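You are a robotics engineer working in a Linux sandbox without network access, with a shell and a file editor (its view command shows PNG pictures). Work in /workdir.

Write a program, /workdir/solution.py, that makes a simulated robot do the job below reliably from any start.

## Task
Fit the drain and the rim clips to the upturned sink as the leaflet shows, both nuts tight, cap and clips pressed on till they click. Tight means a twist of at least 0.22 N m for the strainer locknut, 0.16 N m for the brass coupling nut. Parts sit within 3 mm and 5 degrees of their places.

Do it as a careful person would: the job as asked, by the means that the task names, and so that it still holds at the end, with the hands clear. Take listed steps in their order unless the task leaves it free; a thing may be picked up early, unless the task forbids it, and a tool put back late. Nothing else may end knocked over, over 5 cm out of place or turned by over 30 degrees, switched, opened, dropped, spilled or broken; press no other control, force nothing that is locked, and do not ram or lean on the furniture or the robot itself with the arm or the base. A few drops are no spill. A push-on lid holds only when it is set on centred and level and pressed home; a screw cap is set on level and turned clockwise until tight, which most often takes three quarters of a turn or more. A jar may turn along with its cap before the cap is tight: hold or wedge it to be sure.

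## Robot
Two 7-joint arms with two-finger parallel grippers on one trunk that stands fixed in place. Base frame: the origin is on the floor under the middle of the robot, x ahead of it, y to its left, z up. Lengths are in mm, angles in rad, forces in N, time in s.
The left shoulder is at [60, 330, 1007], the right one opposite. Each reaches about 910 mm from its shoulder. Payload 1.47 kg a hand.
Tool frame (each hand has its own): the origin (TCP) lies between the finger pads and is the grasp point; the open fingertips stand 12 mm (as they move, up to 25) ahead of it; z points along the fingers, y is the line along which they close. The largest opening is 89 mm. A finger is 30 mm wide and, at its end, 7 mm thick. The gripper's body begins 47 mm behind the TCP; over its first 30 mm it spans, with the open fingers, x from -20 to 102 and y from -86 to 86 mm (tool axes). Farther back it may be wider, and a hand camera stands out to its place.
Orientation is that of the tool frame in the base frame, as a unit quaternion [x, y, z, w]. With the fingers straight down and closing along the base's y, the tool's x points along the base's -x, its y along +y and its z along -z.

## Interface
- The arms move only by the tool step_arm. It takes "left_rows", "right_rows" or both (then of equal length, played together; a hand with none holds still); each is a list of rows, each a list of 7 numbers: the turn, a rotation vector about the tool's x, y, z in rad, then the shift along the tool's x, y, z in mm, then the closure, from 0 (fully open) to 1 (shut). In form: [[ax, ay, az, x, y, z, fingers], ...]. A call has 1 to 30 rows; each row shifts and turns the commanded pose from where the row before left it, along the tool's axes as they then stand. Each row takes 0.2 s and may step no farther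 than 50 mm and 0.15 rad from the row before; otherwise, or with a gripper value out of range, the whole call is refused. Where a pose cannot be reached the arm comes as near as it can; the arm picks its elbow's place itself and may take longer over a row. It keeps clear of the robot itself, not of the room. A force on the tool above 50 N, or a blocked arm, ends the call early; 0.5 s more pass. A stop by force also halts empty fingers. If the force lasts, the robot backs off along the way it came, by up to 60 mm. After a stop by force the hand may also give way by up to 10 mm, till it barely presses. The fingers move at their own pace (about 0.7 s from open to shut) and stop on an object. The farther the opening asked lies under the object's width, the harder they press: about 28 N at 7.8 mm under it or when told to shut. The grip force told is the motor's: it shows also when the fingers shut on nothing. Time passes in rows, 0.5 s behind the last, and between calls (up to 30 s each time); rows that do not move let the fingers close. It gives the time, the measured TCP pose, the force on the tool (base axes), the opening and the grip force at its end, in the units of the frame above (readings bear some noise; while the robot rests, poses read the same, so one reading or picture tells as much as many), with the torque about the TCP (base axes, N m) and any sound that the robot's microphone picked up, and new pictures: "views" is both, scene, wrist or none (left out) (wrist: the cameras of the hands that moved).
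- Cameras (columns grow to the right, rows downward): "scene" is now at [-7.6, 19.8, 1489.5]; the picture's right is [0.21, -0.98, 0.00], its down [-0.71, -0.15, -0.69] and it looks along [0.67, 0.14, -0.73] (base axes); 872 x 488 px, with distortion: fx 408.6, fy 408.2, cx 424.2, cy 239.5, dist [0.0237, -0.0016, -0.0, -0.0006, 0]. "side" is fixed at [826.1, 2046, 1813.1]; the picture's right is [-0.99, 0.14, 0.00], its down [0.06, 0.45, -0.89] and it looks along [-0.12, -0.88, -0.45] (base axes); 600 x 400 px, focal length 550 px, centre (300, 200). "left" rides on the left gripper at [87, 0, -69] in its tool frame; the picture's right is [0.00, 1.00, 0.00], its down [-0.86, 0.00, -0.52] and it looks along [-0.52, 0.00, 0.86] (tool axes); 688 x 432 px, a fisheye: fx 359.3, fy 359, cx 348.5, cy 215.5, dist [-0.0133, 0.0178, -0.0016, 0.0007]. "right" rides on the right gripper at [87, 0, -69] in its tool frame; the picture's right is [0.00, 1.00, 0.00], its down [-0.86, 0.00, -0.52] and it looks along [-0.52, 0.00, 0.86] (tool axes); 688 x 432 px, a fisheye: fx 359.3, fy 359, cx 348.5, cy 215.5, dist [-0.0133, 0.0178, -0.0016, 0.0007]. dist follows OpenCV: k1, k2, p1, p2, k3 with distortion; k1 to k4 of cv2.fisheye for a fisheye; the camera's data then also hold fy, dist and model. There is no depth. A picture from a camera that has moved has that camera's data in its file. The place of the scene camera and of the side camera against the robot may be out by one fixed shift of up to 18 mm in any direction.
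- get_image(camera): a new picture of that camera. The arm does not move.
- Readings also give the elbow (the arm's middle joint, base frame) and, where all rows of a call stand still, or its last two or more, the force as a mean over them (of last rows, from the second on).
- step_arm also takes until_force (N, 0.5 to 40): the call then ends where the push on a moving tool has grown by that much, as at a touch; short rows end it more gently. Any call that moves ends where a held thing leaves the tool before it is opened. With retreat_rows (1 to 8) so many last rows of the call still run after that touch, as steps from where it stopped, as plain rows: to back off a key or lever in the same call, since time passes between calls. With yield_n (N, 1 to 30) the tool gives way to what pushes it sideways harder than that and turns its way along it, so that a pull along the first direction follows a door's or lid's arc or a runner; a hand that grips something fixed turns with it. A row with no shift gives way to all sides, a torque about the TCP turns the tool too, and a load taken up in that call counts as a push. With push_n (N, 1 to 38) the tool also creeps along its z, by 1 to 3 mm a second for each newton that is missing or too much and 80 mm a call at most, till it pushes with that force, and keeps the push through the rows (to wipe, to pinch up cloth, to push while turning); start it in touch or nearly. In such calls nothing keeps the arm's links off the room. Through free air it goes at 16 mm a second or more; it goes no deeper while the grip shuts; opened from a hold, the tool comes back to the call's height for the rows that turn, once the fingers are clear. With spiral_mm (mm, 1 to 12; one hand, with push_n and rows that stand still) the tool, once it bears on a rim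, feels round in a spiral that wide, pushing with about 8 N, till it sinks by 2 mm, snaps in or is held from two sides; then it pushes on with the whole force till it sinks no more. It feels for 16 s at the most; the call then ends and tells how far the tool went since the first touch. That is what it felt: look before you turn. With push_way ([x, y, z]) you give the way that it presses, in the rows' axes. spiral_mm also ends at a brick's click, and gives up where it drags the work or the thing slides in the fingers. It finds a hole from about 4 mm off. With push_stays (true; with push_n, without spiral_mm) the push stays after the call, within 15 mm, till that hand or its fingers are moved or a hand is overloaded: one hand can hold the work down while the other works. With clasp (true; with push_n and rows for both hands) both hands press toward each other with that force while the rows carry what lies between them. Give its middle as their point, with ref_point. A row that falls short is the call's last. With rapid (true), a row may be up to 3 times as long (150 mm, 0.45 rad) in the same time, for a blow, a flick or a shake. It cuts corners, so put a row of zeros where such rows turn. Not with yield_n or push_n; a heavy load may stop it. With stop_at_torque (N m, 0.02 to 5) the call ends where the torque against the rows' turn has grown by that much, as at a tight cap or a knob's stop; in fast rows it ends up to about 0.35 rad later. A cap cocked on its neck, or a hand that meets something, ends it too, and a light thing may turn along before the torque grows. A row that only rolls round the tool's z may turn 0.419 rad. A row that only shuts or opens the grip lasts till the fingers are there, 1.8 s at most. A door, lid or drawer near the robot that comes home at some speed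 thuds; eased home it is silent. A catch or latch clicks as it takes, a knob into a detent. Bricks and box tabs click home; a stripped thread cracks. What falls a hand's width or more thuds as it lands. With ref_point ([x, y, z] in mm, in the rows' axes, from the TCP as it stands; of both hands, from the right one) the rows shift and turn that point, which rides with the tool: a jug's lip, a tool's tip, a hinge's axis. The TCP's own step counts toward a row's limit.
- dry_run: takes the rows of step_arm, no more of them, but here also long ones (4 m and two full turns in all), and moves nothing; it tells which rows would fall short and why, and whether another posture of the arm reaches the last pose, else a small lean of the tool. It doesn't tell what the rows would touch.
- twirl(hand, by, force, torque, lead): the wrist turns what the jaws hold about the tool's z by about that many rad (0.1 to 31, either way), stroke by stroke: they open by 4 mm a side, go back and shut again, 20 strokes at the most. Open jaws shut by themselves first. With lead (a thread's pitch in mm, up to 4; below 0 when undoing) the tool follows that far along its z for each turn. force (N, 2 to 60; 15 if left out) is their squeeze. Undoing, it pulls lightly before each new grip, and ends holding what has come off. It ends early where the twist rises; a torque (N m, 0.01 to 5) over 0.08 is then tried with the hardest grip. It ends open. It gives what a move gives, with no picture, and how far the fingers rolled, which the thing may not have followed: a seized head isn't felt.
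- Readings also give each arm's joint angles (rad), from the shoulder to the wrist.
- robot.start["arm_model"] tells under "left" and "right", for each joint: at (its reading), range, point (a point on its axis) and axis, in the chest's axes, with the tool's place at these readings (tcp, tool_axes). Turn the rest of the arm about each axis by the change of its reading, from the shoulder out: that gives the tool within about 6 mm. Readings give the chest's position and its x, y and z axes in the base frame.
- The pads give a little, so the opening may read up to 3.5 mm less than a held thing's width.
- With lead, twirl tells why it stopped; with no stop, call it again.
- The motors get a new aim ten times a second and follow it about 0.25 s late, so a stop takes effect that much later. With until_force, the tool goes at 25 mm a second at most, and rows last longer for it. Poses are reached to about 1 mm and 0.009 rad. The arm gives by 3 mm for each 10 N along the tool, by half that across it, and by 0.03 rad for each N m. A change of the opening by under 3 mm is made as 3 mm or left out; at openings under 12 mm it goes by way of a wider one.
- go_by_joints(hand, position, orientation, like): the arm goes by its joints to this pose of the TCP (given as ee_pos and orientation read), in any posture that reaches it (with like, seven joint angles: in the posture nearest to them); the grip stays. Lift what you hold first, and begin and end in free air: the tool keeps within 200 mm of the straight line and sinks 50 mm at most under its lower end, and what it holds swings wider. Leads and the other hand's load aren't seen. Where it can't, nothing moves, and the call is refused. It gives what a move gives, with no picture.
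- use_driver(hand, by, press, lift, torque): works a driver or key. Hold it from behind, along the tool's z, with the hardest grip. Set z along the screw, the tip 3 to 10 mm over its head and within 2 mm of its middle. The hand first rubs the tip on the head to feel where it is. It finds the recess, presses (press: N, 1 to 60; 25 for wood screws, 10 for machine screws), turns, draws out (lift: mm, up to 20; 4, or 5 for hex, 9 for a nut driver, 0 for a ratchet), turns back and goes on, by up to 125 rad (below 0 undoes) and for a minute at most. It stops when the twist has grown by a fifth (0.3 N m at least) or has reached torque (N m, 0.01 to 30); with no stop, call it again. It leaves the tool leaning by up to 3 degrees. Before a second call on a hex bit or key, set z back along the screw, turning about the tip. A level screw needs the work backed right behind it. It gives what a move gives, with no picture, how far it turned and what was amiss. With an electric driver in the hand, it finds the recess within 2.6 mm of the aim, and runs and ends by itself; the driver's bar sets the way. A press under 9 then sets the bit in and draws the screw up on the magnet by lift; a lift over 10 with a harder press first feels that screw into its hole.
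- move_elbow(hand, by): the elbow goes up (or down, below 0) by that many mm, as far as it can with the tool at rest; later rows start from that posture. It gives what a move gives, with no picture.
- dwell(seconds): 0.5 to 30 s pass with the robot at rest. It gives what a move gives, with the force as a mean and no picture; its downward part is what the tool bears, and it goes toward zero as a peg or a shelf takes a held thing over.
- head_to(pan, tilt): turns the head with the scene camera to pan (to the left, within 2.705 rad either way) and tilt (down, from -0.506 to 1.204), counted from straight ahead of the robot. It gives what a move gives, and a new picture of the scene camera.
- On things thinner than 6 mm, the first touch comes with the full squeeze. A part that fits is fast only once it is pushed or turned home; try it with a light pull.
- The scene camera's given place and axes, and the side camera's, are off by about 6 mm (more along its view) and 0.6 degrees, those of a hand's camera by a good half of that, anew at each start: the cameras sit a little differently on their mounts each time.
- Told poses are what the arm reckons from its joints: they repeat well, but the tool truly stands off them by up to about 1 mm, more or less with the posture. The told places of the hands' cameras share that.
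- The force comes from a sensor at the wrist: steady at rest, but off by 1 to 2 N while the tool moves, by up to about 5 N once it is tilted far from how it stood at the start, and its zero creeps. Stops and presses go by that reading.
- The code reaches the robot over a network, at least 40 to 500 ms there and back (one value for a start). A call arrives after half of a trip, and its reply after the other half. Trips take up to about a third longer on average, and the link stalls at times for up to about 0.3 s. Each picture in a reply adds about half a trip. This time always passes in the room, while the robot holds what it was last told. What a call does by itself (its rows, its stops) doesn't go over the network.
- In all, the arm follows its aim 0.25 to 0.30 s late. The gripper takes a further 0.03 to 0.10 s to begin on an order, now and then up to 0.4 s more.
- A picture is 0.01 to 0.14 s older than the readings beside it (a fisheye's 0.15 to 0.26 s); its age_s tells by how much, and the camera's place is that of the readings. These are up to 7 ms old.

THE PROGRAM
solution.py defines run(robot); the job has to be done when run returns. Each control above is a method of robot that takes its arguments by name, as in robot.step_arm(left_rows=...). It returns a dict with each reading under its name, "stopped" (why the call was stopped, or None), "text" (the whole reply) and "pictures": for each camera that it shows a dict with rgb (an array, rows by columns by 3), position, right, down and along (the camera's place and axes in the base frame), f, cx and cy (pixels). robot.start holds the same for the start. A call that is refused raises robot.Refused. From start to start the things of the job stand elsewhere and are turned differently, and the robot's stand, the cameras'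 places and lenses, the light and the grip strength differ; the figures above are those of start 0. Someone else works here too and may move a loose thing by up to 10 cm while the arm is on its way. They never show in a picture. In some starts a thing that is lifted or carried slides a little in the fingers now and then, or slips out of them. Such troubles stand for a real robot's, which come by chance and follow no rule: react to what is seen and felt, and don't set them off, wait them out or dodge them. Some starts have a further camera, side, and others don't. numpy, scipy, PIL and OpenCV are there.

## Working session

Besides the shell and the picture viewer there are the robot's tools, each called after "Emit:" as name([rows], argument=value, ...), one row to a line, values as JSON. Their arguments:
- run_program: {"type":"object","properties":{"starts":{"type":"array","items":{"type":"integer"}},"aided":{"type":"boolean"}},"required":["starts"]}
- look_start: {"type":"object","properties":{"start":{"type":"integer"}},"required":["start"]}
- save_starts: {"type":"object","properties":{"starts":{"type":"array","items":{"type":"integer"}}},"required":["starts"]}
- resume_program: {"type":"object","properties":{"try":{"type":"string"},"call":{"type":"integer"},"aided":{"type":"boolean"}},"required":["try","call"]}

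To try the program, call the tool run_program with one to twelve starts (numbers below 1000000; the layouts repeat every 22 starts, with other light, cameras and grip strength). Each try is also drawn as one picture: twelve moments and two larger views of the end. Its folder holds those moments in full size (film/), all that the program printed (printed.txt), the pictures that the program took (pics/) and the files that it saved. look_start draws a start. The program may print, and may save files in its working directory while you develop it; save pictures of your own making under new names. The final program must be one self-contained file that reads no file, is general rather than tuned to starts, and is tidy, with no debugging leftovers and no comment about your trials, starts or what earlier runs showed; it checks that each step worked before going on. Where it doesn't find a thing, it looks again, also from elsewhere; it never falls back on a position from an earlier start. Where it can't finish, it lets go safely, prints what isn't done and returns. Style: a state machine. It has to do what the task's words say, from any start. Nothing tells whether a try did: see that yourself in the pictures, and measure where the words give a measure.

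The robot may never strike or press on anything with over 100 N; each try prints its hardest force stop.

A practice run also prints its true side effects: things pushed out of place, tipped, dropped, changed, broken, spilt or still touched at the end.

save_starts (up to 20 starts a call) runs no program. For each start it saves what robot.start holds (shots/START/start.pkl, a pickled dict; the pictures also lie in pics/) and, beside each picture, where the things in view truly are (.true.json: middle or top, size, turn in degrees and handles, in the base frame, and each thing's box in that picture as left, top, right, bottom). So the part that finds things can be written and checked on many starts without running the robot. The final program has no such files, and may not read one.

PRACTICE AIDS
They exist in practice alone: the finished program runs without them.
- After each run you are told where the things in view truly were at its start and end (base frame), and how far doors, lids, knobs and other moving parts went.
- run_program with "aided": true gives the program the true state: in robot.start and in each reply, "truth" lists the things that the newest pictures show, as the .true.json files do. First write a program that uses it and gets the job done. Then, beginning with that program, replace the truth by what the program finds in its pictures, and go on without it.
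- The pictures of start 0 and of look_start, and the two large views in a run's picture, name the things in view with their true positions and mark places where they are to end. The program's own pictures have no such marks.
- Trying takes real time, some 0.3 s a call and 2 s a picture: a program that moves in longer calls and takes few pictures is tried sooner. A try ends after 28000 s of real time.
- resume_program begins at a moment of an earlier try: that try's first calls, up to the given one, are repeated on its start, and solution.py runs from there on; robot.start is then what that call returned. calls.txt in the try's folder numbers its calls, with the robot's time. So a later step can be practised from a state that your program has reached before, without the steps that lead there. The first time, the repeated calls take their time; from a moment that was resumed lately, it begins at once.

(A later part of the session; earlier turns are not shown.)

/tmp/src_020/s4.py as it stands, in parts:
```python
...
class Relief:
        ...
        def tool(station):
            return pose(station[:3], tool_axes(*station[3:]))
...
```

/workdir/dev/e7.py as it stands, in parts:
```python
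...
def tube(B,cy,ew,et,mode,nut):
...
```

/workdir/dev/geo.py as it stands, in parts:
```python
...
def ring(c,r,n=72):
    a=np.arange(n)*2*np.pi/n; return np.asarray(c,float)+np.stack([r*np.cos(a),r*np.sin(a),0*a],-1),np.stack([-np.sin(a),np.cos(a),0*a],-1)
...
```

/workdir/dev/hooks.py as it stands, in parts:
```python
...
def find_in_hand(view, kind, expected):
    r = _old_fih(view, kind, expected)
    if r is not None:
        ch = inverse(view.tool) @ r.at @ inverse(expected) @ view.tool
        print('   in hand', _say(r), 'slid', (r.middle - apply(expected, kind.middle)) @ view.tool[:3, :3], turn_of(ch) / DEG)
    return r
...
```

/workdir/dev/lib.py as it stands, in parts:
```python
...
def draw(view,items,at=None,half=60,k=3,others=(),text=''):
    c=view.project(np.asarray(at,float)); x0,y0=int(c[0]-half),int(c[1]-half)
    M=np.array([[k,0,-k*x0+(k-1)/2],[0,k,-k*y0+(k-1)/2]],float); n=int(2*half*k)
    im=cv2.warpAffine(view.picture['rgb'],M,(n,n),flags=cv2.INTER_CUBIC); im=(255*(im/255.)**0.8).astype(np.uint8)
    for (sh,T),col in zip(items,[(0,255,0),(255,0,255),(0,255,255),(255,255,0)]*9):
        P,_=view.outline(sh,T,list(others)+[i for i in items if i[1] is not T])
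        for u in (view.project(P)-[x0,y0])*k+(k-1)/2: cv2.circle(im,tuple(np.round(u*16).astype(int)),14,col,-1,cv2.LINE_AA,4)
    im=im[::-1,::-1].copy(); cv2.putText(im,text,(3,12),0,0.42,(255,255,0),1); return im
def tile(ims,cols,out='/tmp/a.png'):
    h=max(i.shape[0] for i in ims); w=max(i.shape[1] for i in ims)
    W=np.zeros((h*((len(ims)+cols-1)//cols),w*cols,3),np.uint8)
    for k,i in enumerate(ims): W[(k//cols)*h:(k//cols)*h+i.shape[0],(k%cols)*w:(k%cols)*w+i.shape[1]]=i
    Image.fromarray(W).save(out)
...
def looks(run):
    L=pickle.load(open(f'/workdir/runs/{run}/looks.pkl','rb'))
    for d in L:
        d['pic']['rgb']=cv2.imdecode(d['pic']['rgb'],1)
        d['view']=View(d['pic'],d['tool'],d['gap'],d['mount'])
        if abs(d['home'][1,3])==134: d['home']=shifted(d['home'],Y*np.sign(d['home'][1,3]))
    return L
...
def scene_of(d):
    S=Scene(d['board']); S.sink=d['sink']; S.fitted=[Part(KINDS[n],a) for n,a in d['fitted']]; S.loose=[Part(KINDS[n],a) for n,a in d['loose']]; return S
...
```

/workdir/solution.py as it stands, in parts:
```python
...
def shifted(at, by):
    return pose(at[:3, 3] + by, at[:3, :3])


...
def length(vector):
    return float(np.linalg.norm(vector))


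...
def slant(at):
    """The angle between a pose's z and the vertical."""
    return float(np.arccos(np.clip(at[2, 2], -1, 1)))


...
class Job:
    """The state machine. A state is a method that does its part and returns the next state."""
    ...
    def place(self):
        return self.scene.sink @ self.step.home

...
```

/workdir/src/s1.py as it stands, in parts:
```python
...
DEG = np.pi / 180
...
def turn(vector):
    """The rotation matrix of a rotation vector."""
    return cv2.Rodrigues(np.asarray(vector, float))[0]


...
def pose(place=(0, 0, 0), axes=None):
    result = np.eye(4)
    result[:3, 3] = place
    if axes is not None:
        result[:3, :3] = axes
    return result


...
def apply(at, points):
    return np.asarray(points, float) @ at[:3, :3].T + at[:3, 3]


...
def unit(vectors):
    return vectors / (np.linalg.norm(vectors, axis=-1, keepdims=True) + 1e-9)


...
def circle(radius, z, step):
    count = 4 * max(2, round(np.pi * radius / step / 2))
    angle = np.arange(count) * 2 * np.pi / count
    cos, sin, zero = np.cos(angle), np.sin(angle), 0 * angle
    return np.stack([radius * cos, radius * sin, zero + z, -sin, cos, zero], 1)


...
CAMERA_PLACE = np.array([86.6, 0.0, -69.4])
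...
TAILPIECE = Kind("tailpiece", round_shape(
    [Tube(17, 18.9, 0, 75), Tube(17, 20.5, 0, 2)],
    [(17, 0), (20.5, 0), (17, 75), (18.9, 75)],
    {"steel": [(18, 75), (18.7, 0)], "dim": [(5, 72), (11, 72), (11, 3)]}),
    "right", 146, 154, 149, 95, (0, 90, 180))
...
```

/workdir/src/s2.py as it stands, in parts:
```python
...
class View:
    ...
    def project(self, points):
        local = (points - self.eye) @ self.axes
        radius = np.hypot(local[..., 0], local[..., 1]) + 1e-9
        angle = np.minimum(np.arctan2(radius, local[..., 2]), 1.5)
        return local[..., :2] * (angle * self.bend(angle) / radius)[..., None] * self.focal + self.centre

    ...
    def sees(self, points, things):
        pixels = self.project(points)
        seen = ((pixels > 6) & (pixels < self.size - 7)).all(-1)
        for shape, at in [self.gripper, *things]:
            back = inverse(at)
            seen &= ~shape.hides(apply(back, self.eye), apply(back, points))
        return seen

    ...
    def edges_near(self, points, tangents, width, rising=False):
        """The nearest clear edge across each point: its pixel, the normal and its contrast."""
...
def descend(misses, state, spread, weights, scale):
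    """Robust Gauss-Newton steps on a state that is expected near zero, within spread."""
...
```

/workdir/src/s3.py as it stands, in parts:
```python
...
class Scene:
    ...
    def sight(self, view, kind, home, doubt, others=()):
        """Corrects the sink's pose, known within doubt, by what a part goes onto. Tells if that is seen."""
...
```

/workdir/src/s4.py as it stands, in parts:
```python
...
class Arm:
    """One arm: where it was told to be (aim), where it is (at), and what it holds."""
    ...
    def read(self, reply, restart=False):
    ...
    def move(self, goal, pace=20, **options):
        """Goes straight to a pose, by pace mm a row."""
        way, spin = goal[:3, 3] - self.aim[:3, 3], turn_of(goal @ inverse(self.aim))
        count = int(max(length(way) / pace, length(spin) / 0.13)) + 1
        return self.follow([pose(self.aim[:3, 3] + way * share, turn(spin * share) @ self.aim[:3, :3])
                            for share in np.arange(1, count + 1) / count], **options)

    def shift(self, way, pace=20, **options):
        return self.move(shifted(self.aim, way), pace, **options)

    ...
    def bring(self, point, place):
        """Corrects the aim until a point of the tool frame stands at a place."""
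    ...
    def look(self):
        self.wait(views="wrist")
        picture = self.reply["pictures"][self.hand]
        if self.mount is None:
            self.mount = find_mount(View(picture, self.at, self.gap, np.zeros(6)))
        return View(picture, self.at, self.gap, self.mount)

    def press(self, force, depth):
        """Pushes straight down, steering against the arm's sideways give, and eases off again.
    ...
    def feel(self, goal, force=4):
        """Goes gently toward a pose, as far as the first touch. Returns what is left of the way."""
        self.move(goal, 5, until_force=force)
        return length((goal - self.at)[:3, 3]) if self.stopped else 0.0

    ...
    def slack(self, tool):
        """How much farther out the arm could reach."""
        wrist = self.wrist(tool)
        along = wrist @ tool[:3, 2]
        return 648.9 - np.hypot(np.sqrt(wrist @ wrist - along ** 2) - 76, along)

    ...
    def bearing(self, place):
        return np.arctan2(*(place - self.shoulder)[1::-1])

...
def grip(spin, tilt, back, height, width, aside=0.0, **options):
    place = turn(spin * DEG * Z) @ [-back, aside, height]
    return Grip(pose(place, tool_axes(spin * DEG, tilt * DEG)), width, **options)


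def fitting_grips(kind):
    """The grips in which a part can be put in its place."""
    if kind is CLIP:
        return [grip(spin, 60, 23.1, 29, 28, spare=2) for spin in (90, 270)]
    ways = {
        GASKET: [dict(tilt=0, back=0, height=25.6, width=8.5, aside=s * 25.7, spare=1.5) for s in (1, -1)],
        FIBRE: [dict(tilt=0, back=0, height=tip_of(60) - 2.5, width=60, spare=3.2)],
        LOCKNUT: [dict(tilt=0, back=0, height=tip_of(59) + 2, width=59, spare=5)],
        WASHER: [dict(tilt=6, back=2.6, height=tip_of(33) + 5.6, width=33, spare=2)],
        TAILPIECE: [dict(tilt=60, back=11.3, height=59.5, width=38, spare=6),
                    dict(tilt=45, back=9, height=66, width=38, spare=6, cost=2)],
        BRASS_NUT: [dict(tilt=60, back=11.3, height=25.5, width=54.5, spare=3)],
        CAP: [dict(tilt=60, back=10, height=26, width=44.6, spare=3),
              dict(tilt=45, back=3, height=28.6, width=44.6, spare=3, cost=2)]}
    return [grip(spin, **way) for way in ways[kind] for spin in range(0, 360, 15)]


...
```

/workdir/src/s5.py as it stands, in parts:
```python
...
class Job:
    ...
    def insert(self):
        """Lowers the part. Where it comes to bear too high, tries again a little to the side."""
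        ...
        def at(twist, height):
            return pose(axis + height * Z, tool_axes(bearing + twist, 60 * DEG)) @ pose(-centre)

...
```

```bash
cd /workdir; for s in 66 67 69 70 72 74 80 81 83 84 85 87; do echo "== $s"; n=$(grep -n -E ' push_on' runs/026_start$s/printed.txt | head -1 | cut -d: -f1); sed -n "$((n-11)),$((n+9))p" runs/026_start$s/printed.txt | cut -c1-260; done
```

```text
== 66
532 lift
   feel left 0.0 [ 664.4 -122.3  829.8] f [0.1 1.  0. ] part [ 676.5 -119.5   18.9]
534 carry
   look 28 r [623.4  68.8 979.6] 35/60/0 q [-1.2 -1.  -0.7  1.5]
   in hand tailpiece [633.5  75.8 958.4] sl 0 sc 0.53 err [-0.5 -0.2  0.4] tilt 0 slid [ 0.1 -0.  -0.1] [ 0.1 -0.1  0.2]
   sight True [709.9 130.2 752. ] -0.1 [[710.0, 130.0, 824.0]]
538 align
   feel left 0.0 [700.2 122.5 967.5] f [0.5 1.  0. ] part [710.4 129.5 156.8]
   look 29 r [700.1 122.4 967.4] 35/60/0 q [-1.  -1.4 -0.5  2. ]
   in hand tailpiece [710.4 129.5 945.9] sl 0 sc 0.86 err [-0.6  0.5 -0.1] tilt 0 slid [-0.2 -0.   0.3] [0.  0.  0.1]
   sight True [709.7 131.1 752. ] -0.1 [[710.0, 130.0, 824.0]]
547 push_on
   feel left 4.5 [700.2 123.2 964.2] f [0.2 1.3 0.1] part [710.6 130.4 153.2]
   > 568.1 ['the right tool went since the first touch: [-0.4, 3.0, -7.6]'] 
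   push 25 [ -0.  -0. -10.] [700.3 124.4 956.9] f [-1.4  2.4  1.8] gap 37.1 clicks 0
569 release
573 inspect
   look 30 r [ 680.4  109.3 1002. ] 35/60/0 q [-0.9 -1.5 -0.5  2. ]
   on_place tailpiece [709.6 131.5 935.6] sl 1 sc 0.85 err [-0.4  0.5  0.6] tilt 0
tailpiece fitted
576 begin
== 67
359 lift
   feel left 0.0 [674.6 -88.2 830.4] f [-0.2 -1.  -0.4] part [685.3 -85.4  19. ]
360 carry
   look 22 r [621.3  69.2 981.6] 35/60/0 q [-0.4 -0.4 -0.4  0.4]
   in hand tailpiece [630.1  75.4 959.8] sl 0 sc 0.51 err [ 0.1  0.4 -0.2] tilt 0 slid [-0.1 -0.1 -0.3] [0.2 0.4 0.3]
   sight True [708.4 131.4 752. ] 0.0 [[709.0, 130.0, 824.0]]
365 align
   feel left 0.0 [700.1 124.1 969.6] f [-0.5 -1.2 -0.3] part [708.9 130.4 158.3]
   look 23 r [699.9 124.  969.3] 35/60/0 q [-0.1 -0.4 -0.2  0.5]
   in hand tailpiece [708.7 130.2 947.3] sl 0 sc 0.89 err [0.7 0.2 0.3] tilt 0 slid [-0.1  0.   0.1] [-0.   0.1 -0.1]
   sight True [708.8 132.1 752. ] 0.0 [[709.0, 130.0, 824.0]]
374 push_on
   feel left 6.9 [700.3 125.7 965.5] f [-0.3 -1.   0.7] part [709.2 132.1 154. ]
   > 394.3 ['the right tool went since the first touch: [1.0, 1.1, -1.3]'] 
   push 19 [ -0.  -0. -10.] [701.4 127.2 964. ] f [ 0.9 -2.4  3. ] gap 37.2 clicks 0
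!! tailpiece, push_on: it does not go on
395 recover
397 carry
   look 24 r [621.2  72.5 980. ] 35/59/0 q [-0.3 -0.4 -0.3  0.4]
   in hand tailpiece [629.5  78.5 958.9] sl 2 sc 0.51 err [0.5 0.5 0.9] tilt 3 slid [ 0.8  0.  -0.6] [-0.  -1.7 -0. ]
   sight True [708.1 129.8 752. ] 0.0 [[708.0, 128.0, 824.0]]
== 69
397 lift
   feel left 0.0 [ 674.3 -138.6  831.2] f [ 1.1 -0.6  0.1] part [ 685.6 -136.    19.7]
398 carry
   look 23 r [617.1  25.7 981.2] 30/60/0 q [ 0.1  0.3 -0.4 -0.3]
   in hand tailpiece [627.   31.5 959.2] sl 0 sc 0.58 err [-0.   0.5  0.2] tilt 0 slid [-0.  -0.1 -0.1] [0.1 0.4 0.2]
   sight True [709.   80.6 752. ] 0.0 [[709.0, 79.0, 824.0]]
403 align
   feel left 0.0 [700.   73.5 969.8] f [ 0.7 -0.5  0.8] part [709.7  79.2 158.2]
   look 24 r [699.7  73.8 969.6] 30/60/0 q [ 0.   0.3 -0.3 -0.3]
   in hand tailpiece [709.4  79.6 947.4] sl 0 sc 0.86 err [-0.6  0.6 -0.6] tilt 1 slid [-0.1 -0.1  0.1] [0.1 0.1 0.1]
   sight True [709.7  80.9 752. ] 0.0 [[709.0, 79.0, 824.0]]
411 push_on
   feel left 7.6 [699.9  75.3 965.3] f [ 0.9 -0.6  1.3] part [709.7  81.3 153.6]
   > 430.9 ['the right tool went since the first touch: [-1.7, 1.2, -4.4]'] 
   push 19 [ -0.  -0. -10.] [697.   76.8 961. ] f [ 2.2 -1.4  3. ] gap 37.2 clicks 0
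!! tailpiece, push_on: it does not go on
432 recover
434 carry
   look 25 r [616.9  28.1 980.4] 30/59/0 q [ 0.1  0.3 -0.4 -0.3]
   in hand tailpiece [626.1  33.5 958.5] sl 1 sc 0.61 err [ 0.1 -0.5 -0.5] tilt 0 slid [ 0.2  0.2 -0.6] [-0.1  1.1 -0.1]
   sight True [702.9  78.3 752. ] 0.0 [[708.0, 82.0, 824.0]]
== 70
352 lift
   feel left 0.0 [674.9 -91.3 830.8] f [ 0.  -0.3  0. ] part [685.  -86.3  19.5]
354 carry
   look 22 r [621.1  68.9 980.9] 35/60/0 q [ 0.4  0.5 -0.4 -0.5]
   in hand tailpiece [630.7  75.7 959.1] sl 1 sc 0.53 err [-0.3 -0.3  0.1] tilt 0 slid [ 0.1 -0.   0.3] [0.2 0.2 0.4]
   sight True [707.9 130.5 752. ] -0.2 [[709.0, 129.0, 824.0]]
360 align
   feel left 0.0 [698.4 124.8 969.9] f [ 0.  -0.2  0.4] part [708.1 131.4 158.6]
   look 23 r [698.2 124.5 969.6] 35/60/0 q [ 0.1  0.6 -0.2 -0.6]
   in hand tailpiece [708.  131.2 947.4] sl 0 sc 0.78 err [ 0.   0.2 -0.6] tilt 0 slid [-0.2 -0.   0.4] [0.  0.1 0. ]
   sight True [708.6 130.3 752. ] -0.2 [[709.0, 129.0, 824.0]]
368 push_on
   feel left 6.6 [699.  123.2 964.9] f [ 0.  -0.3  1.1] part [708.9 130.  153.2]
   > 377.9 ['the right tool went since the first touch: [0.5, -0.6, -8.1]'] stopped in row 8 (right hand): it sank and bears again, or is held from two sides; the commanded pose is now the measured one
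   push 19 [ -0.  -0. -10.] [699.4 122.7 957. ] f [ 0.3 -0.4  2.2] gap 37.6 clicks 0
378 release
381 inspect
   look 24 r [ 678.2  109.4 1002. ] 35/60/0 q [ 0.1  0.6 -0.2 -0.6]
   on_place tailpiece [709.  129.9 935.5] sl 1 sc 0.81 err [ 0.  -0.1  0.5] tilt 0
tailpiece fitted
384 begin
== 72
450 lift
   feel left 0.0 [ 735.1 -201.6  830.6] f [-1.3 -1.1 -1.6] part [ 746.  -199.1   19.7]
451 carry
   look 23 r [621.9  69.9 980.5] 35/60/0 q [ 0.3  0.4 -0.4 -0.4]
   in hand tailpiece [631.3  76.3 959.3] sl 0 sc 0.58 err [0.3 0.3 0.3] tilt 0 slid [ 0.2  0.  -0. ] [0.1 0.1 0.2]
   sight True [709.5 130.7 752. ] -0.1 [[709.0, 130.0, 824.0]]
457 align
   feel left 0.0 [699.8 124.1 969.3] f [-0.9 -1.2 -1.4] part [709.1 130.7 158.6]
   look 24 r [699.7 124.2 969.1] 35/60/0 q [ 0.1  0.4 -0.2 -0.4]
   in hand tailpiece [709.1 130.7 947.7] sl 0 sc 0.88 err [ 0.1 -0.3 -0.3] tilt 0 slid [-0.1 -0.   0.2] [0.  0.1 0. ]
   sight True [710.5 131.1 752. ] -0.1 [[709.0, 130.0, 824.0]]
466 push_on
   feel left 6.8 [701.2 123.8 964.4] f [-1.2 -1.1 -0.5] part [710.8 130.6 153.5]
   > 486.9 ['the right tool went since the first touch: [-1.1, 5.8, -6.6]'] 
   push 19 [ -0.  -0. -10.] [699.7 129.4 958. ] f [1.9 0.6 2.6] gap 37.6 clicks 0
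488 release
   not there [-1.3  0.5 -3.2] [ 0.8  0.6 -0.1  1.7  0.5 -0.2 -0.4]
495 inspect
   look 25 r [ 679.8  109.4 1002.8] 35/60/0 q [ 0.   0.4 -0.2 -0.4]
   on_place tailpiece [709.8 133.9 931.5] sl 6 sc 0.72 err [ 0.8 -0.1 -5.5] tilt 5
tailpiece fitted
== 74
381 lift
   feel left 0.0 [ 726.2 -177.2  830.3] f [ 0.1  0.7 -0.5] part [ 737.2 -174.9   19.5]
382 carry
   look 23 r [615.6  28.  980.7] 30/60/0 q [ 0.   0.2 -0.4 -0.2]
   in hand tailpiece [625.3  33.8 959.6] sl 0 sc 0.59 err [-0.7 -0.2  0.6] tilt 0 slid [ 0.2 -0.1 -0.2] [0. 0. 0.]
   sight True [708.8  80.3 752. ] 0.1 [[709.0, 81.0, 824.0]]
387 align
   feel left 0.0 [699.   74.2 968.9] f [-0.4  0.4 -0.5] part [708.6  80.1 158.3]
   look 24 r [699.2  74.1 968.8] 30/60/0 q [-0.   0.2 -0.3 -0.2]
   in hand tailpiece [709.   79.9 947.4] sl 0 sc 0.87 err [ 0.  -0.1  0.4] tilt 0 slid [-0.2  0.   0.3] [-0.  0. -0.]
   sight True [710.   80.7 752. ] 0.1 [[709.0, 81.0, 824.0]]
396 push_on
   feel left 7.1 [700.6  74.8 964.4] f [-0.3  0.7  0.4] part [710.5  80.8 153.6]
   > 414.9 ['the right tool went since the first touch: [-0.7, 3.0, -2.8]'] 
   push 19 [ -0.  -0. -10.] [699.7  78.3 962. ] f [ 1.5 -2.8  3. ] gap 37.7 clicks 0
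!! tailpiece, push_on: it does not go on
416 recover
417 carry
   not there [-2.3  2.  -2. ] [ 0.6  0.3  0.   2.2  0.2 -0.4 -0.2]
   swing right [ 618.    27.7 1040.6] [ 0.8  0.2 -0.1  2.1  0.4 -0.2 -0.3] held off 0.20
   look 25 r [617.8  27.5 980.9] 30/60/0 q [ 0.   0.2 -0.4 -0.2]
== 80
380 lift
   feel left 0.0 [676.6 -93.1 830.5] f [-0.6  0.  -1. ] part [686.4 -87.7  19.9]
382 carry
   look 22 r [622.5  69.5 980. ] 35/60/0 q [ 0.4  0.5 -0.4 -0.6]
   in hand tailpiece [631.6  75.8 958.6] sl 0 sc 0.55 err [ 1.6 -2.2 -0.4] tilt 0 slid [-0.3  0.1  0. ] [0.1 0.4 0.2]
   sight True [711.7 128.6 752. ] 0.1 [[710.0, 130.0, 824.0]]
387 align
   feel left 0.0 [702.9 123.6 968.5] f [-1.   0.1 -0.6] part [712.1 129.7 157.6]
   look 23 r [702.8 123.4 968.3] 35/60/0 q [ 0.1  0.6 -0.2 -0.6]
   in hand tailpiece [712.  129.7 946.4] sl 0 sc 0.75 err [ 1.  -1.3 -0.6] tilt 1 slid [-0.2 -0.   0.5] [0.  0.1 0.1]
   sight True [712.  128.2 752. ] 0.1 [[710.0, 130.0, 824.0]]
395 push_on
   feel left 5.6 [703.  122.1 964. ] f [-0.3  0.1  0.6] part [712.5 128.5 152.7]
   > 415.9 ['the right tool went since the first touch: [1.4, 3.8, -3.5]'] 
   push 19 [ -0.  -0. -10.] [704.8 125.3 960.5] f [-1.6  0.6  3.1] gap 37.2 clicks 0
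!! tailpiece, push_on: it does not go on
417 recover
418 carry
   look 24 r [625.6  67.2 979.7] 35/59/0 q [ 0.4  0.5 -0.4 -0.6]
   in hand tailpiece [634.3  73.1 958.7] sl 1 sc 0.61 err [ 1.3 -1.9 -0.3] tilt 2 slid [ 0.5  0.  -1. ] [-0.  -1.1 -0.1]
   sight True [706.3 126.3 752. ] 0.1 [[710.0, 132.0, 824.0]]
== 81
365 lift
   feel left 0.0 [671.6 -87.5 830.2] f [-0.4 -0.2 -1.3] part [682.7 -84.4  19.4]
367 carry
   look 22 r [621.2  67.6 981. ] 35/60/0 q [-0.4 -0.4 -0.4  0.4]
   in hand tailpiece [631.3  74.7 959.5] sl 0 sc 0.59 err [-1.7  0.7  0.5] tilt 0 slid [ 0.2 -0.1  0.6] [0.1 0.1 0.2]
   sight True [708.8 129.6 752. ] 0.2 [[709.0, 129.0, 824.0]]
371 align
   feel left 0.0 [699.2 122.6 969. ] f [-0.4 -0.1 -0.7] part [709.2 129.8 158. ]
   look 23 r [699.3 122.5 968.8] 35/60/0 q [-0.1 -0.5 -0.2  0.5]
   in hand tailpiece [709.5 129.8 946.9] sl 0 sc 0.88 err [-1.5  0.8 -0.1] tilt 0 slid [-0.3 -0.1  0.4] [ 0. -0.  0.]
   sight True [709.5 130.5 752. ] 0.2 [[709.0, 129.0, 824.0]]
380 push_on
   feel left 6.7 [699.3 123.6 965.1] f [-0.3  0.2 -0.1] part [709.5 131.  153.7]
   > 400.6 ['the right tool went since the first touch: [-1.7, -0.9, -9.6]'] stopped in row 8 (right hand): it sank and bears again, or is held from two sides; the commanded pose is now the measured one
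   push 19 [ -0.  -0. -10.] [697.5 122.7 955.3] f [0.2 0.3 0.6] gap 37.1 clicks 0
401 release
404 inspect
   look 24 r [ 679.5  109.4 1002.2] 35/60/0 q [-0.1 -0.5 -0.2  0.5]
   on_place tailpiece [707.7 130.2 935.9] sl 1 sc 0.89 err [-2.3  0.2  0.9] tilt 0
tailpiece fitted
407 begin
== 83
409 lift
   feel left 0.0 [ 722.1 -132.4  831.7] f [ 0.8  0.4 -1.1] part [ 732.9 -129.3   20.4]
411 carry
   look 23 r [618.4  27.2 981.5] 30/60/0 q [-0.1  0.2 -0.4 -0.1]
   in hand tailpiece [628.2  32.9 959.2] sl 0 sc 0.54 err [ 0.2 -1.1  0.2] tilt 0 slid [-0.3  0.   0.4] [-0.   0.3 -0. ]
   sight True [710.7  79.9 752. ] -0.0 [[710.0, 80.0, 824.0]]
416 align
   feel left 0.0 [700.4  74.5 970.1] f [ 0.7  0.1 -1.2] part [710.4  80.4 158.3]
   look 24 r [700.2  74.4 970.1] 30/60/0 q [-0.1  0.2 -0.3 -0.1]
   in hand tailpiece [710.2  80.2 947.5] sl 0 sc 0.87 err [ 0.2 -0.8 -0.5] tilt 0 slid [-0.2 -0.   0.3] [-0.   0.1 -0. ]
   sight True [711.6  79.6 752. ] -0.0 [[710.0, 80.0, 824.0]]
424 push_on
   feel left 5.8 [701.6  73.6 965. ] f [ 0.8  0.3 -0.1] part [711.8  79.6 152.9]
   > 444.7 ['the right tool went since the first touch: [3.5, 4.1, -4.5]'] 
   push 19 [ -0.  -0. -10.] [704.9  77.9 960.5] f [-0.8 -2.5  2.7] gap 37.6 clicks 0
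446 release
450 inspect
   look 25 r [ 679.6   62.7 1000.8] 30/60/0 q [-0.1  0.2 -0.2 -0.1]
   on_place tailpiece [712.8  82.1 938.4] sl 4 sc 0.80 err [ 0.8 -0.9 -0.6] tilt 5
453 press_home
   feel left 6.4 [ 711.3   80.5 1004.4] f [0.2 0.6 0.3]  
== 84
378 lift
   feel left 0.0 [708.9 -68.4 830.3] f [-0.1  0.3 -0.7] part [719.8 -65.5  19.4]
379 carry
   look 22 r [624.6  70.1 980.5] 35/60/0 q [-0.3 -0.3 -0.4  0.4]
   in hand tailpiece [633.2  76.2 959.3] sl 0 sc 0.56 err [ 0.2 -0.8  0.3] tilt 0 slid [ 0.  -0.1 -0.5] [-0.1 -0.1 -0.2]
   sight True [711.4 130.6 752. ] -0.0 [[711.0, 131.0, 824.0]]
384 align
   feel left 0.0 [704.1 123.9 968.9] f [-0.2 -0.1 -0.4] part [712.7 130.3 158.2]
   look 23 r [703.9 123.8 968.8] 35/60/0 q [-0.1 -0.4 -0.2  0.4]
   in hand tailpiece [712.5 130.2 947.4] sl 0 sc 0.80 err [0.5 0.2 0.4] tilt 0 slid [-0.2 -0.1  0.2] [ 0.1 -0.1  0.1]
   sight True [712.8 130.3 752. ] -0.0 [[711.0, 131.0, 824.0]]
393 push_on
   feel left 6.9 [704.5 124.2 964.6] f [0.2 0.5 0.5] part [713.  130.8 153.7]
   > 406.5 ['the right tool went since the first touch: [-2.8, 1.0, -8.3]'] stopped in row 8 (right hand): it sank and bears again, or is held from two sides; the commanded pose is now the measured one
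   push 19 [ -0.  -0. -10.] [701.9 125.  956.1] f [0.2 0.7 0.8] gap 37.7 clicks 0
406 release
410 inspect
   look 24 r [ 681.6  109.5 1002.6] 35/60/0 q [-0.1 -0.4 -0.2  0.4]
   on_place tailpiece [711.5 131.2 935.8] sl 1 sc 0.85 err [ 0.5  0.2 -0.2] tilt 0
tailpiece fitted
413 begin
== 85
343 lift
   feel left 0.0 [ 742.1 -153.8  829.6] f [-1.   0.7 -0.4] part [ 753.9 -151.1   18.9]
345 carry
   look 22 r [616.4  25.8 979.9] 30/60/0 q [-0.2  0.1 -0.4  0. ]
   in hand tailpiece [626.9  31.8 957.8] sl 1 sc 0.55 err [-0.1 -1.2 -1.2] tilt 1 slid [-0.8  0.1  0.5] [-0.   0.8 -0. ]
   sight True [708.7  78.8 752. ] 0.0 [[710.0, 80.0, 824.0]]
349 align
   feel left 0.0 [698.1  73.2 968.7] f [-1.   0.7 -0.3] part [708.5  79.4 157. ]
   look 23 r [698.   72.9 968.9] 30/59/0 q [-0.1  0.  -0.3  0.1]
   in hand tailpiece [708.4  78.8 946.7] sl 0 sc 0.88 err [ 0.4 -1.2 -1.3] tilt 0 slid [ 0.1  0.1 -0.1] [-0.1  0.2 -0.2]
   sight True [708.8  79.2 752. ] 0.0 [[710.0, 80.0, 824.0]]
358 push_on
   feel left 5.5 [698.6  73.1 964.8] f [-0.4  0.8  0.7] part [708.9  79.1 153.1]
   > 366.3 ['the right tool went since the first touch: [1.5, 0.4, -7.8]'] stopped in row 8 (right hand): it sank and bears again, or is held from two sides; the commanded pose is now the measured one
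   push 19 [ -0.  -0. -10.] [700.2  73.6 956.6] f [-0.7  0.5  2.2] gap 37.6 clicks 0
366 release
370 inspect
   look 24 r [ 676.7   60.7 1002.1] 30/60/0 q [-0.2  0.  -0.3  0.1]
   on_place tailpiece [709.3  79.1 934.6] sl 1 sc 0.89 err [-0.7 -0.9 -0.4] tilt 0
tailpiece fitted
372 begin
== 87
356 lift
   feel left 0.0 [675.9 -92.1 830.5] f [ 0.1 -0.4 -0.6] part [685.6 -87.   19.2]
357 carry
   look 22 r [623.   69.6 980.4] 35/60/0 q [ 0.4  0.5 -0.4 -0.6]
   in hand tailpiece [632.2  76.  959.1] sl 0 sc 0.53 err [ 0.2 -0.   0.1] tilt 0 slid [ 0.6  0.  -0.1] [0.1 0.3 0.2]
   sight True [709.8 130.4 752. ] 0.1 [[710.0, 130.0, 824.0]]
362 align
   feel left 0.0 [700.5 123.4 968.4] f [ 0.2 -0.3 -0.8] part [709.7 129.9 157.6]
   look 23 r [700.5 123.3 968.4] 35/60/0 q [ 0.1  0.6 -0.2 -0.6]
   in hand tailpiece [709.8 129.7 946.8] sl 0 sc 0.82 err [ 0.8 -0.3  0.8] tilt 0 slid [-0.2 -0.   0.2] [-0.  0. -0.]
   sight True [710.4 130.6 752. ] 0.1 [[710.0, 130.0, 824.0]]
370 push_on
   feel left 6.9 [701.7 123.9 965.4] f [ 0.2 -0.3  0.4] part [711.  130.5 154.3]
   > 389.8 ['the right tool went since the first touch: [1.9, 2.4, -1.1]'] 
   push 19 [ -0.  -0. -10.] [703.4 125.7 964.1] f [-1.   2.7  2.7] gap 37.6 clicks 0
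!! tailpiece, push_on: it does not go on
391 recover
392 carry
   not there [ 0.3 -2.  -3. ] [ 0.4  0.4  0.4  2.   0.5 -0.4 -0.6]
   swing right [ 623.    69.5 1040.8] [ 0.6  0.3  0.2  2.   0.7 -0.2 -0.6] held off 0.64
   look 24 r [623.7  69.5 981.2] 35/60/0 q [ 0.4  0.5 -0.4 -0.6]
```

```bash
cd /workdir; cat > /tmp/v1.py <<'EOF'
import sys; sys.path.insert(0,'/workdir/dev')
from lib import *
ims=[]
for s in (66,67,69,70,72,74,80,81,83,84,85,87):
    L=looks(f'026_start{s}')
    d=[x for x in L if x['kind']=='tailpiece' and x['state']=='align'][0]
    v=d['view']; at=v.tool@d['held']
    ims.append(draw(v,[],at=at[:3,3],half=58,k=3,text=str(s)))
tile(ims,4)
EOF
python3 /tmp/v1.py
python3 - <<'EOF'
import sys; sys.path.insert(0,'/workdir/dev')
from lib import *
for hand in ('right','left'):
    a=Arm(FakeRobot,hand)
    for cy in (80,130,180):
        row=[]
        for tilt,back,h in ((60,11.3,59.5),(55,10,62),(50,9,64),(45,9,66),(40,6,68)):
            p=np.array([710,cy,752+162.]); b=a.bearing(p)
            T=pose(p)@grip(b/DEG,tilt,back,h,38).tool
            row.append('%d: %.0f (cam %.0f)'%(tilt,a.slack(T),(apply(T,CAMERA_PLACE)-p)@(turn(b*Z)@X)))
        print(hand,cy,row)
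EOF
```

```text
right 80 ['60: 143 (cam -28)', '55: 134 (cam -17)', '50: 123 (cam -6)', '45: 110 (cam 3)', '40: 91 (cam 16)']
right 130 ['60: 115 (cam -28)', '55: 106 (cam -17)', '50: 95 (cam -6)', '45: 82 (cam 3)', '40: 64 (cam 16)']
right 180 ['60: 85 (cam -28)', '55: 77 (cam -17)', '50: 65 (cam -6)', '45: 53 (cam 3)', '40: 35 (cam 16)']
left 80 ['60: 215 (cam -28)', '55: 206 (cam -17)', '50: 194 (cam -6)', '45: 180 (cam 3)', '40: 161 (cam 16)']
left 130 ['60: 231 (cam -28)', '55: 222 (cam -17)', '50: 210 (cam -6)', '45: 196 (cam 3)', '40: 177 (cam 16)']
left 180 ['60: 244 (cam -28)', '55: 235 (cam -17)', '50: 223 (cam -6)', '45: 209 (cam 3)', '40: 190 (cam 16)']
```

View /tmp/a.png

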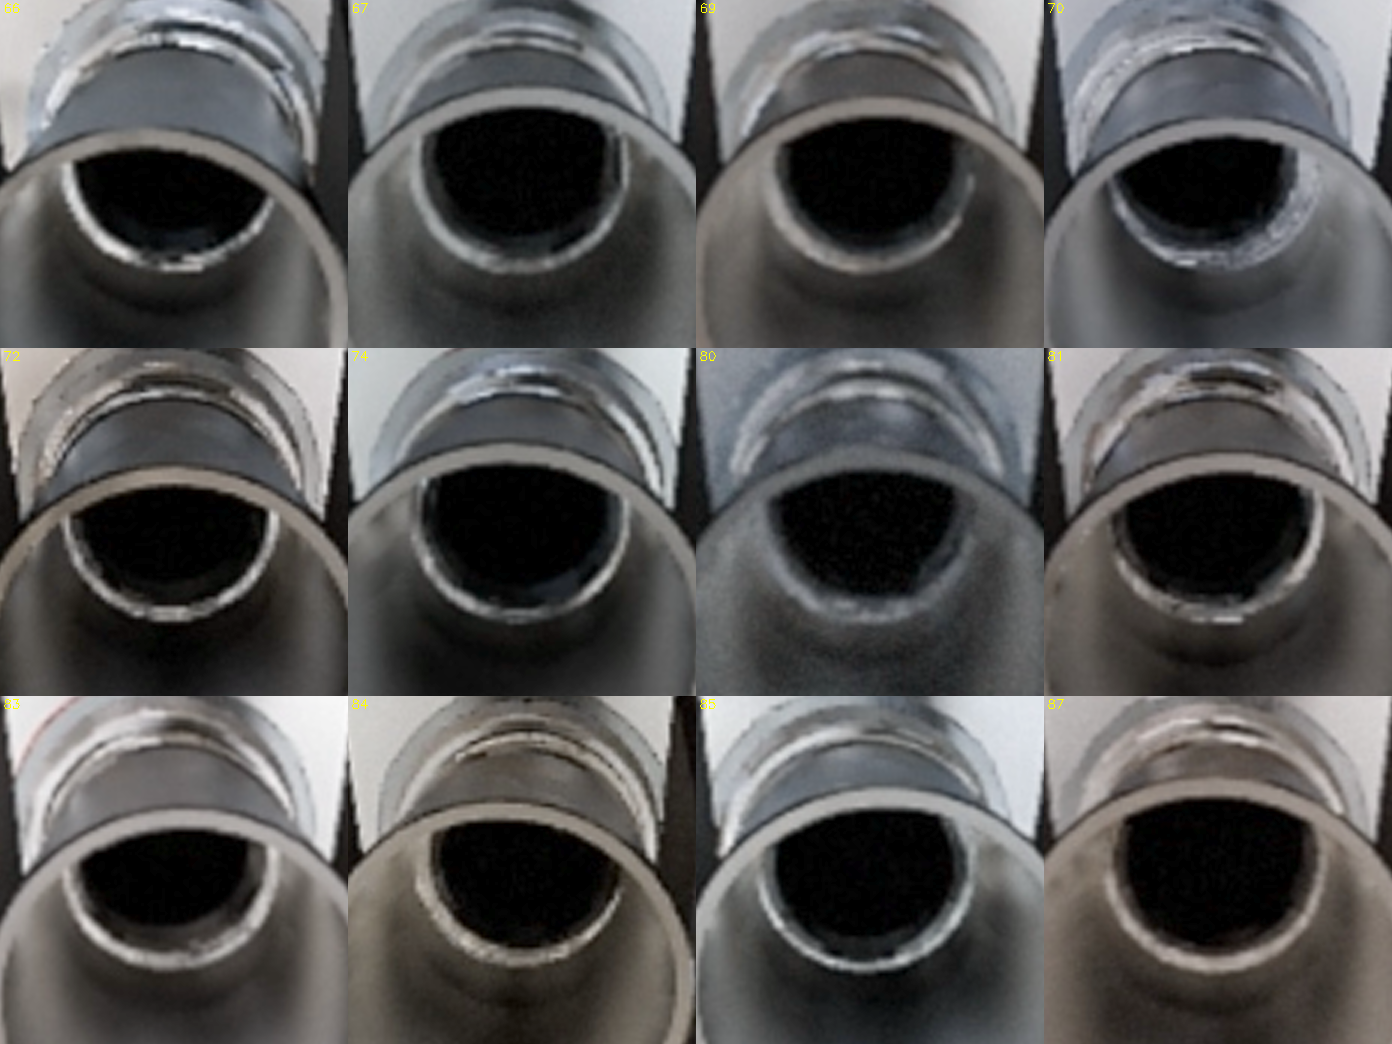

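```bash
cd /workdir; cat > /tmp/ring.py <<'EOF'


def find_rim(view, tube, radius, outward):
    """Where a circle lies from a tailpiece's foot, seen down its bore, that gets brighter outward (1) or inward (-1)."""
    rows = circle(radius, 0, 1.5)
    rows = rows[view.sees(apply(tube, rows[:, :3]), [(TAILPIECE.shape, tube)])]
    spokes, tangents = unit(rows[:, :3]) @ tube[:3, :3].T, -outward * rows[:, 3:] @ tube[:3, :3].T

    def points(state):
        return apply(tube, rows[:, :3]) + state * [1, 1, 0] + state[2] * spokes
    state = np.zeros(3)
    for width in (6, 4, 2, 2):
        found, normals, contrast = view.edges_near(points(state), tangents, width, rising=True)
        state = descend(lambda state: ((view.project(points(state)) - found) * normals).sum(1),
                        state, np.array([2, 2, 0.3]), contrast, width / 4)
    miss = np.linalg.norm(view.project(points(state)) - found, axis=1)
    return state, float((contrast * (miss < 1)).mean())
EOF
cat > /tmp/v2.py <<'EOF'
import sys; sys.path.insert(0,'/workdir/dev')
from lib import *
exec(open('/tmp/ring.py').read())
for s in (66,67,69,70,72,74,80,81,83,84,85,87):
    L=looks(f'026_start{s}')
    d=[x for x in L if x['kind']=='tailpiece' and x['state']=='align'][0]
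    v=d['view']; at=v.tool@d['held']
    at=find_in_hand(v,TAILPIECE,at).at
    S=scene_of(d); S.sight(v,TAILPIECE,d['home'],0.6,[(TAILPIECE.shape,at)])
    a,qa=find_rim(v,at,14.4,1); b,qb=find_rim(v,at,17,-1)
    par=(at[:3,3]-v.eye)[:2]*(at[2,3]-906)/(v.eye[2]-at[2,3])
    print(s,'washer',a,'%.2f'%qa,'foot',b,'%.2f'%qb,'rel',(a-b)[:2]+par,'old aim',(S.sink-at)[:2,3],'aim error',(S.sink-at)[:2,3]-(a-b)[:2]-par)
EOF
python3 /tmp/v2.py
```

```text
66 washer [0.13 0.08 0.29] 0.58 foot [-0.25 -0.1   0.16] 0.91 rel [0.82 0.4 ] old aim [-0.75  1.47] aim error [-1.58  1.06]
67 washer [-0.04  0.32  0.34] 0.59 foot [-0.41 -0.01  0.3 ] 0.93 rel [0.82 0.72] old aim [0.01 1.74] aim error [-0.81  1.03]
69 washer [-0.   -0.05 -0.04] 0.62 foot [-0.12 -0.17  0.13] 0.85 rel [0.61 0.5 ] old aim [0.15 1.21] aim error [-0.46  0.71]
70 washer [-0.06 -1.94  0.11] 0.85 foot [-0.22 -0.12  0.21] 0.84 rel [ 0.72 -1.35] old aim [ 0.47 -1.01] aim error [-0.25  0.34]
72 washer [0.17 0.03 0.32] 0.64 foot [-0.21 -0.28  0.16] 1.00 rel [1.02 0.78] old aim [ 1.45 -0.03] aim error [ 0.44 -0.81]
74 washer [-0.19  0.2   0.72] 0.77 foot [-0.25 -0.04  0.14] 0.85 rel [0.63 0.52] old aim [1.   0.71] aim error [0.37 0.19]
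80 washer [ 0.09 -0.18  0.13] 0.58 foot [-0.22 -0.23  0.21] 0.76 rel [0.71 0.36] old aim [-0.16 -1.53] aim error [-0.88 -1.89]
81 washer [-0.58  0.27  0.13] 0.75 foot [-0.14 -0.24  0.21] 0.82 rel [-0.01  0.9 ] old aim [0.07 0.56] aim error [ 0.07 -0.34]
83 washer [-0.09 -0.13  0.17] 0.56 foot [-0.23 -0.19  0.18] 1.00 rel [0.74 0.5 ] old aim [ 1.28 -0.77] aim error [ 0.54 -1.26]
84 washer [-0.75  0.43  0.35] 0.57 foot [-0.23 -0.03  0.15] 0.89 rel [0.06 0.76] old aim [ 0.29 -0.01] aim error [ 0.22 -0.77]
85 washer [0.31 0.98 0.41] 0.56 foot [-0.36  0.14  0.29] 0.90 rel [1.09 1.17] old aim [0.22 0.3 ] aim error [-0.86 -0.88]
87 washer [-0.5  -0.34  0.76] 0.55 foot [-0.3  -0.15  0.24] 0.79 rel [0.2  0.09] old aim [0.58 0.6 ] aim error [0.38 0.51]
```

```bash
cd /workdir; python3 - <<'EOF'
import re
s=open('src/s4.py').read()
s=s.replace("""        TAILPIECE: [dict(tilt=60, back=11.3, height=59.5, width=38, spare=6),
                    dict(tilt=45, back=9, height=66, width=38, spare=6, cost=2)],""",
"""        TAILPIECE: [dict(tilt=46, back=9, height=66, width=38, spare=6)],""")
open('src/s4.py','w').write(s)
EOF
cat /tmp/ring.py > /tmp/x1.py; cat >> /tmp/x1.py <<'EOF'

def _measure(self):
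    arm = self.arm
    view = arm.look()
    tube = view.tool @ arm.held.at
    b, qb = find_rim(view, tube, 17, -1)
    a, qa = find_rim(view, tube, 14.4, 1)
    off = (a - b) * [1, 1, 0]
    print('   ring washer %s %.2f foot %s %.2f off %s' % (np.round(a * 10), qa, np.round(b * 10), qb, np.round(off * 10)), 'foot at', apply(arm.at, arm.held.at[:3, 3]) - [0, 0, 752], 'f', arm.force, 'sl %.1f' % (slant(tube) / DEG))
    return off

def push_on(self):
    arm, foot, centre = self.arm, self.arm.held.at[:3, 3], self.scene.sink[:3, 3]
    arm.bring(foot, centre + (TAILPIECE.entry + 3) * Z)
    arm.shift(_measure(self))
    for k in range(7):
        above = arm.aim
        arm.feel(shifted(arm.aim, -10 * Z), 3)
        off = _measure(self)
        if length(off) < 0.35:
            break
        arm.move(above)
        arm.shift(off)
    arm.press(22, apply(arm.at, foot)[2] - self.place[2, 3] - 0.5)
    _measure(self)
    return self.release
Job.push_on = push_on
EOF
python3 dev/resume.py 026_start74:tail:approach:6:120,026_start67:tail:approach:6:120,026_start87:tail:approach:6:120,026_start80:tail:approach:6:120,026_start69:tail:approach:6:120 /tmp/x1.py; sed -i "s/state='approach'/state='plan'/" solution.py
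```

```text
2129 solution.py
026_start74 call 165 time 374.5 approach tailpiece
026_start67 call 143 time 350.9 approach tailpiece
026_start87 call 141 time 348.7 approach tailpiece
026_start80 call 159 time 372.4 approach tailpiece
026_start69 call 171 time 388.9 approach tailpiece
```

Emit:
resume_program(try="026_start74", call=165, aided=true)

```text
start 74: the program ran to its end; ended at 422 s after 37 calls; force stops 0; side effects: none; picture: runs/027_start74/film.png
truly, at the start (base frame, mm): rubber drain gasket middle [590.0, 295.0, 762.0], turned -90.0 degrees; fiber friction ring middle [590.0, 387.0, 761.0], turned -90.0 degrees; flanged tailpiece washer middle [685.0, 387.0, 766.0], turned -90.0 degrees; chrome tailpiece middle [738.0, -175.0, 789.0], turned -33.0 degrees; strainer locknut middle [685.0, 295.0, 766.0], turned -90.0 degrees; brass coupling nut middle [590.0, -227.0, 760.0], turned -90.0 degrees; pipe dust cap middle [590.0, -135.0, 760.0], turned -90.0 degrees; sink rim clip middle [647.0, 460.0, 759.0], turned -51.0 degrees; sink rim clip middle [704.0, 451.0, 759.0], turned -147.0 degrees; sink rim clip middle [561.0, -337.0, 759.0], turned -4.0 degrees; sink rim clip middle [735.0, -100.0, 759.0], turned 138.0 degrees
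truly, at the end (base frame, mm): rubber drain gasket middle [710.0, 81.0, 854.0], turned -70.0 degrees; fiber friction ring middle [709.0, 80.0, 857.0], turned -99.0 degrees; flanged tailpiece washer middle [708.0, 81.0, 900.0], turned -110.0 degrees; chrome tailpiece middle [708.0, 81.0, 935.0], turned -15.0 degrees; strainer locknut middle [709.0, 81.0, 865.0], turned -159.0 degrees; brass coupling nut middle [590.0, -227.0, 760.0], turned -90.0 degrees; pipe dust cap middle [590.0, -135.0, 760.0], turned -90.0 degrees; sink rim clip middle [647.0, 460.0, 759.0], turned -51.0 degrees; sink rim clip middle [704.0, 451.0, 759.0], turned -148.0 degrees; sink rim clip middle [561.0, -337.0, 759.0], turned -4.0 degrees; sink rim clip middle [735.0, -100.0, 759.0], turned 138.0 degrees; upturned bar sink middle [709.0, 81.0, 824.0], turned -90.0 degrees; sink kit board middle [710.0, 80.0, 750.0], turned -90.0 degrees; sink leaflet middle [1020.0, 133.0, 873.0], turned -97.0 degrees
374 plan
374 approach right 12/46/0 w 38 c 0.0 
   look 0 r [ 707.  -182.1  869.4] 12/46/0 q [-0.   0.  -0.2  0. ]
   study tailpiece [ 737.5 -175.4  789.5] sl 0 sc 0.89 err [-0.5 -0.4  0.5] tilt 0
377 grasp
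   feel left 0.0 [ 727.7 -177.2  818.1] f [0.  0.6 0. ]  
   shut 38 38.0
385 lift
   feel left 0.0 [ 727.3 -177.   838.6] f [ 0.4  0.5 -0.4] part [ 736.8 -175.1   20.3]
386 carry
   look 1 r [617.   28.4 988.9] 30/46/0 q [-0.2 -0.   0.   0.1]
   in hand tailpiece [625.7  33.4 960.6] sl 0 sc 0.52 err [-0.3 -0.6  0.6] tilt 0 slid [ 0.4 -0.  -0.3] [0.1 0.2 0.1]
   sight True [708.8  80.3 752. ] 0.1 [[709.0, 81.0, 824.0]]
391 align
   feel left 0.0 [700.6  74.5 977.3] f [0.1 0.5 0.1] part [709.3  79.5 159.5]
   look 2 r [700.4  74.4 977. ] 30/46/0 q [-0.1  0.   0.2  0. ]
   in hand tailpiece [709.2  79.4 948.6] sl 0 sc 0.91 err [ 0.2 -0.6  0.6] tilt 0 slid [-0.   0.   0.1] [-0.   0.1 -0. ]
   sight True [708.7  80.  752. ] 0.1 [[709.0, 81.0, 824.0]]
399 push_on
   look 3 r [700.4  74.6 975.3] 30/46/0 q [-0.1  0.   0.2  0. ]
   ring washer [-3.  6. 11.] 0.94 foot [-2.  2.  3.] 0.88 off [-1.  5.  0.] foot at [709.2  79.6 157.4] f [ 0.   0.3 -0.5] sl 0.1
   feel left 7.8 [700.8  75.8 971.9] f [0.  0.6 0.4] part [709.8  80.8 154. ]
   look 4 r [700.8  75.8 971.9] 30/46/0 q [-0.1  0.   0.2  0. ]
   ring washer [-10.  -1.  16.] 0.68 foot [-4. -0.  5.] 0.38 off [-6. -1.  0.] foot at [709.8  80.8 154. ] f [0.1 0.6 0.3] sl 0.2
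   feel left 7.9 [699.6  76.1 972. ] f [0.  0.4 0.9] part [707.9  81.3 154.1]
   look 5 r [699.6  76.1 972. ] 30/45/0 q [-0.1  0.   0.2  0. ]
   ring washer [-6. -1. 17.] 0.80 foot [-4. -0.  5.] 0.46 off [-2. -1.  0.] foot at [707.9  81.3 154.1] f [0.  0.2 0.8] sl 0.3
   press 22 7.6 [ -2.6  -1.  -32.5] [699.3  75.7 964.2] clicks 0
   look 6 r [699.4  75.6 964.3] 30/46/0 q [-0.1  0.   0.1  0. ]
   ring washer [-18.  -9.  11.] 0.54 foot [-16. -15.   1.] 0.21 off [-2.  5.  0.] foot at [708.   80.8 146.4] f [-0.3  0.8  0.9] sl 0.2
416 release
419 inspect
   look 7 r [ 682.1   64.1 1014.9] 30/46/0 q [-0.1  0.   0.2  0. ]
   on_place tailpiece [708.3  80.7 935.7] sl 1 sc 0.89 err [ 0.3 -0.3  0.7] tilt 0
tailpiece fitted

END 422.1 left: ['coupling nut', 'cap', 'rim clip', 'rim clip', 'rim clip', 'rim clip']
```

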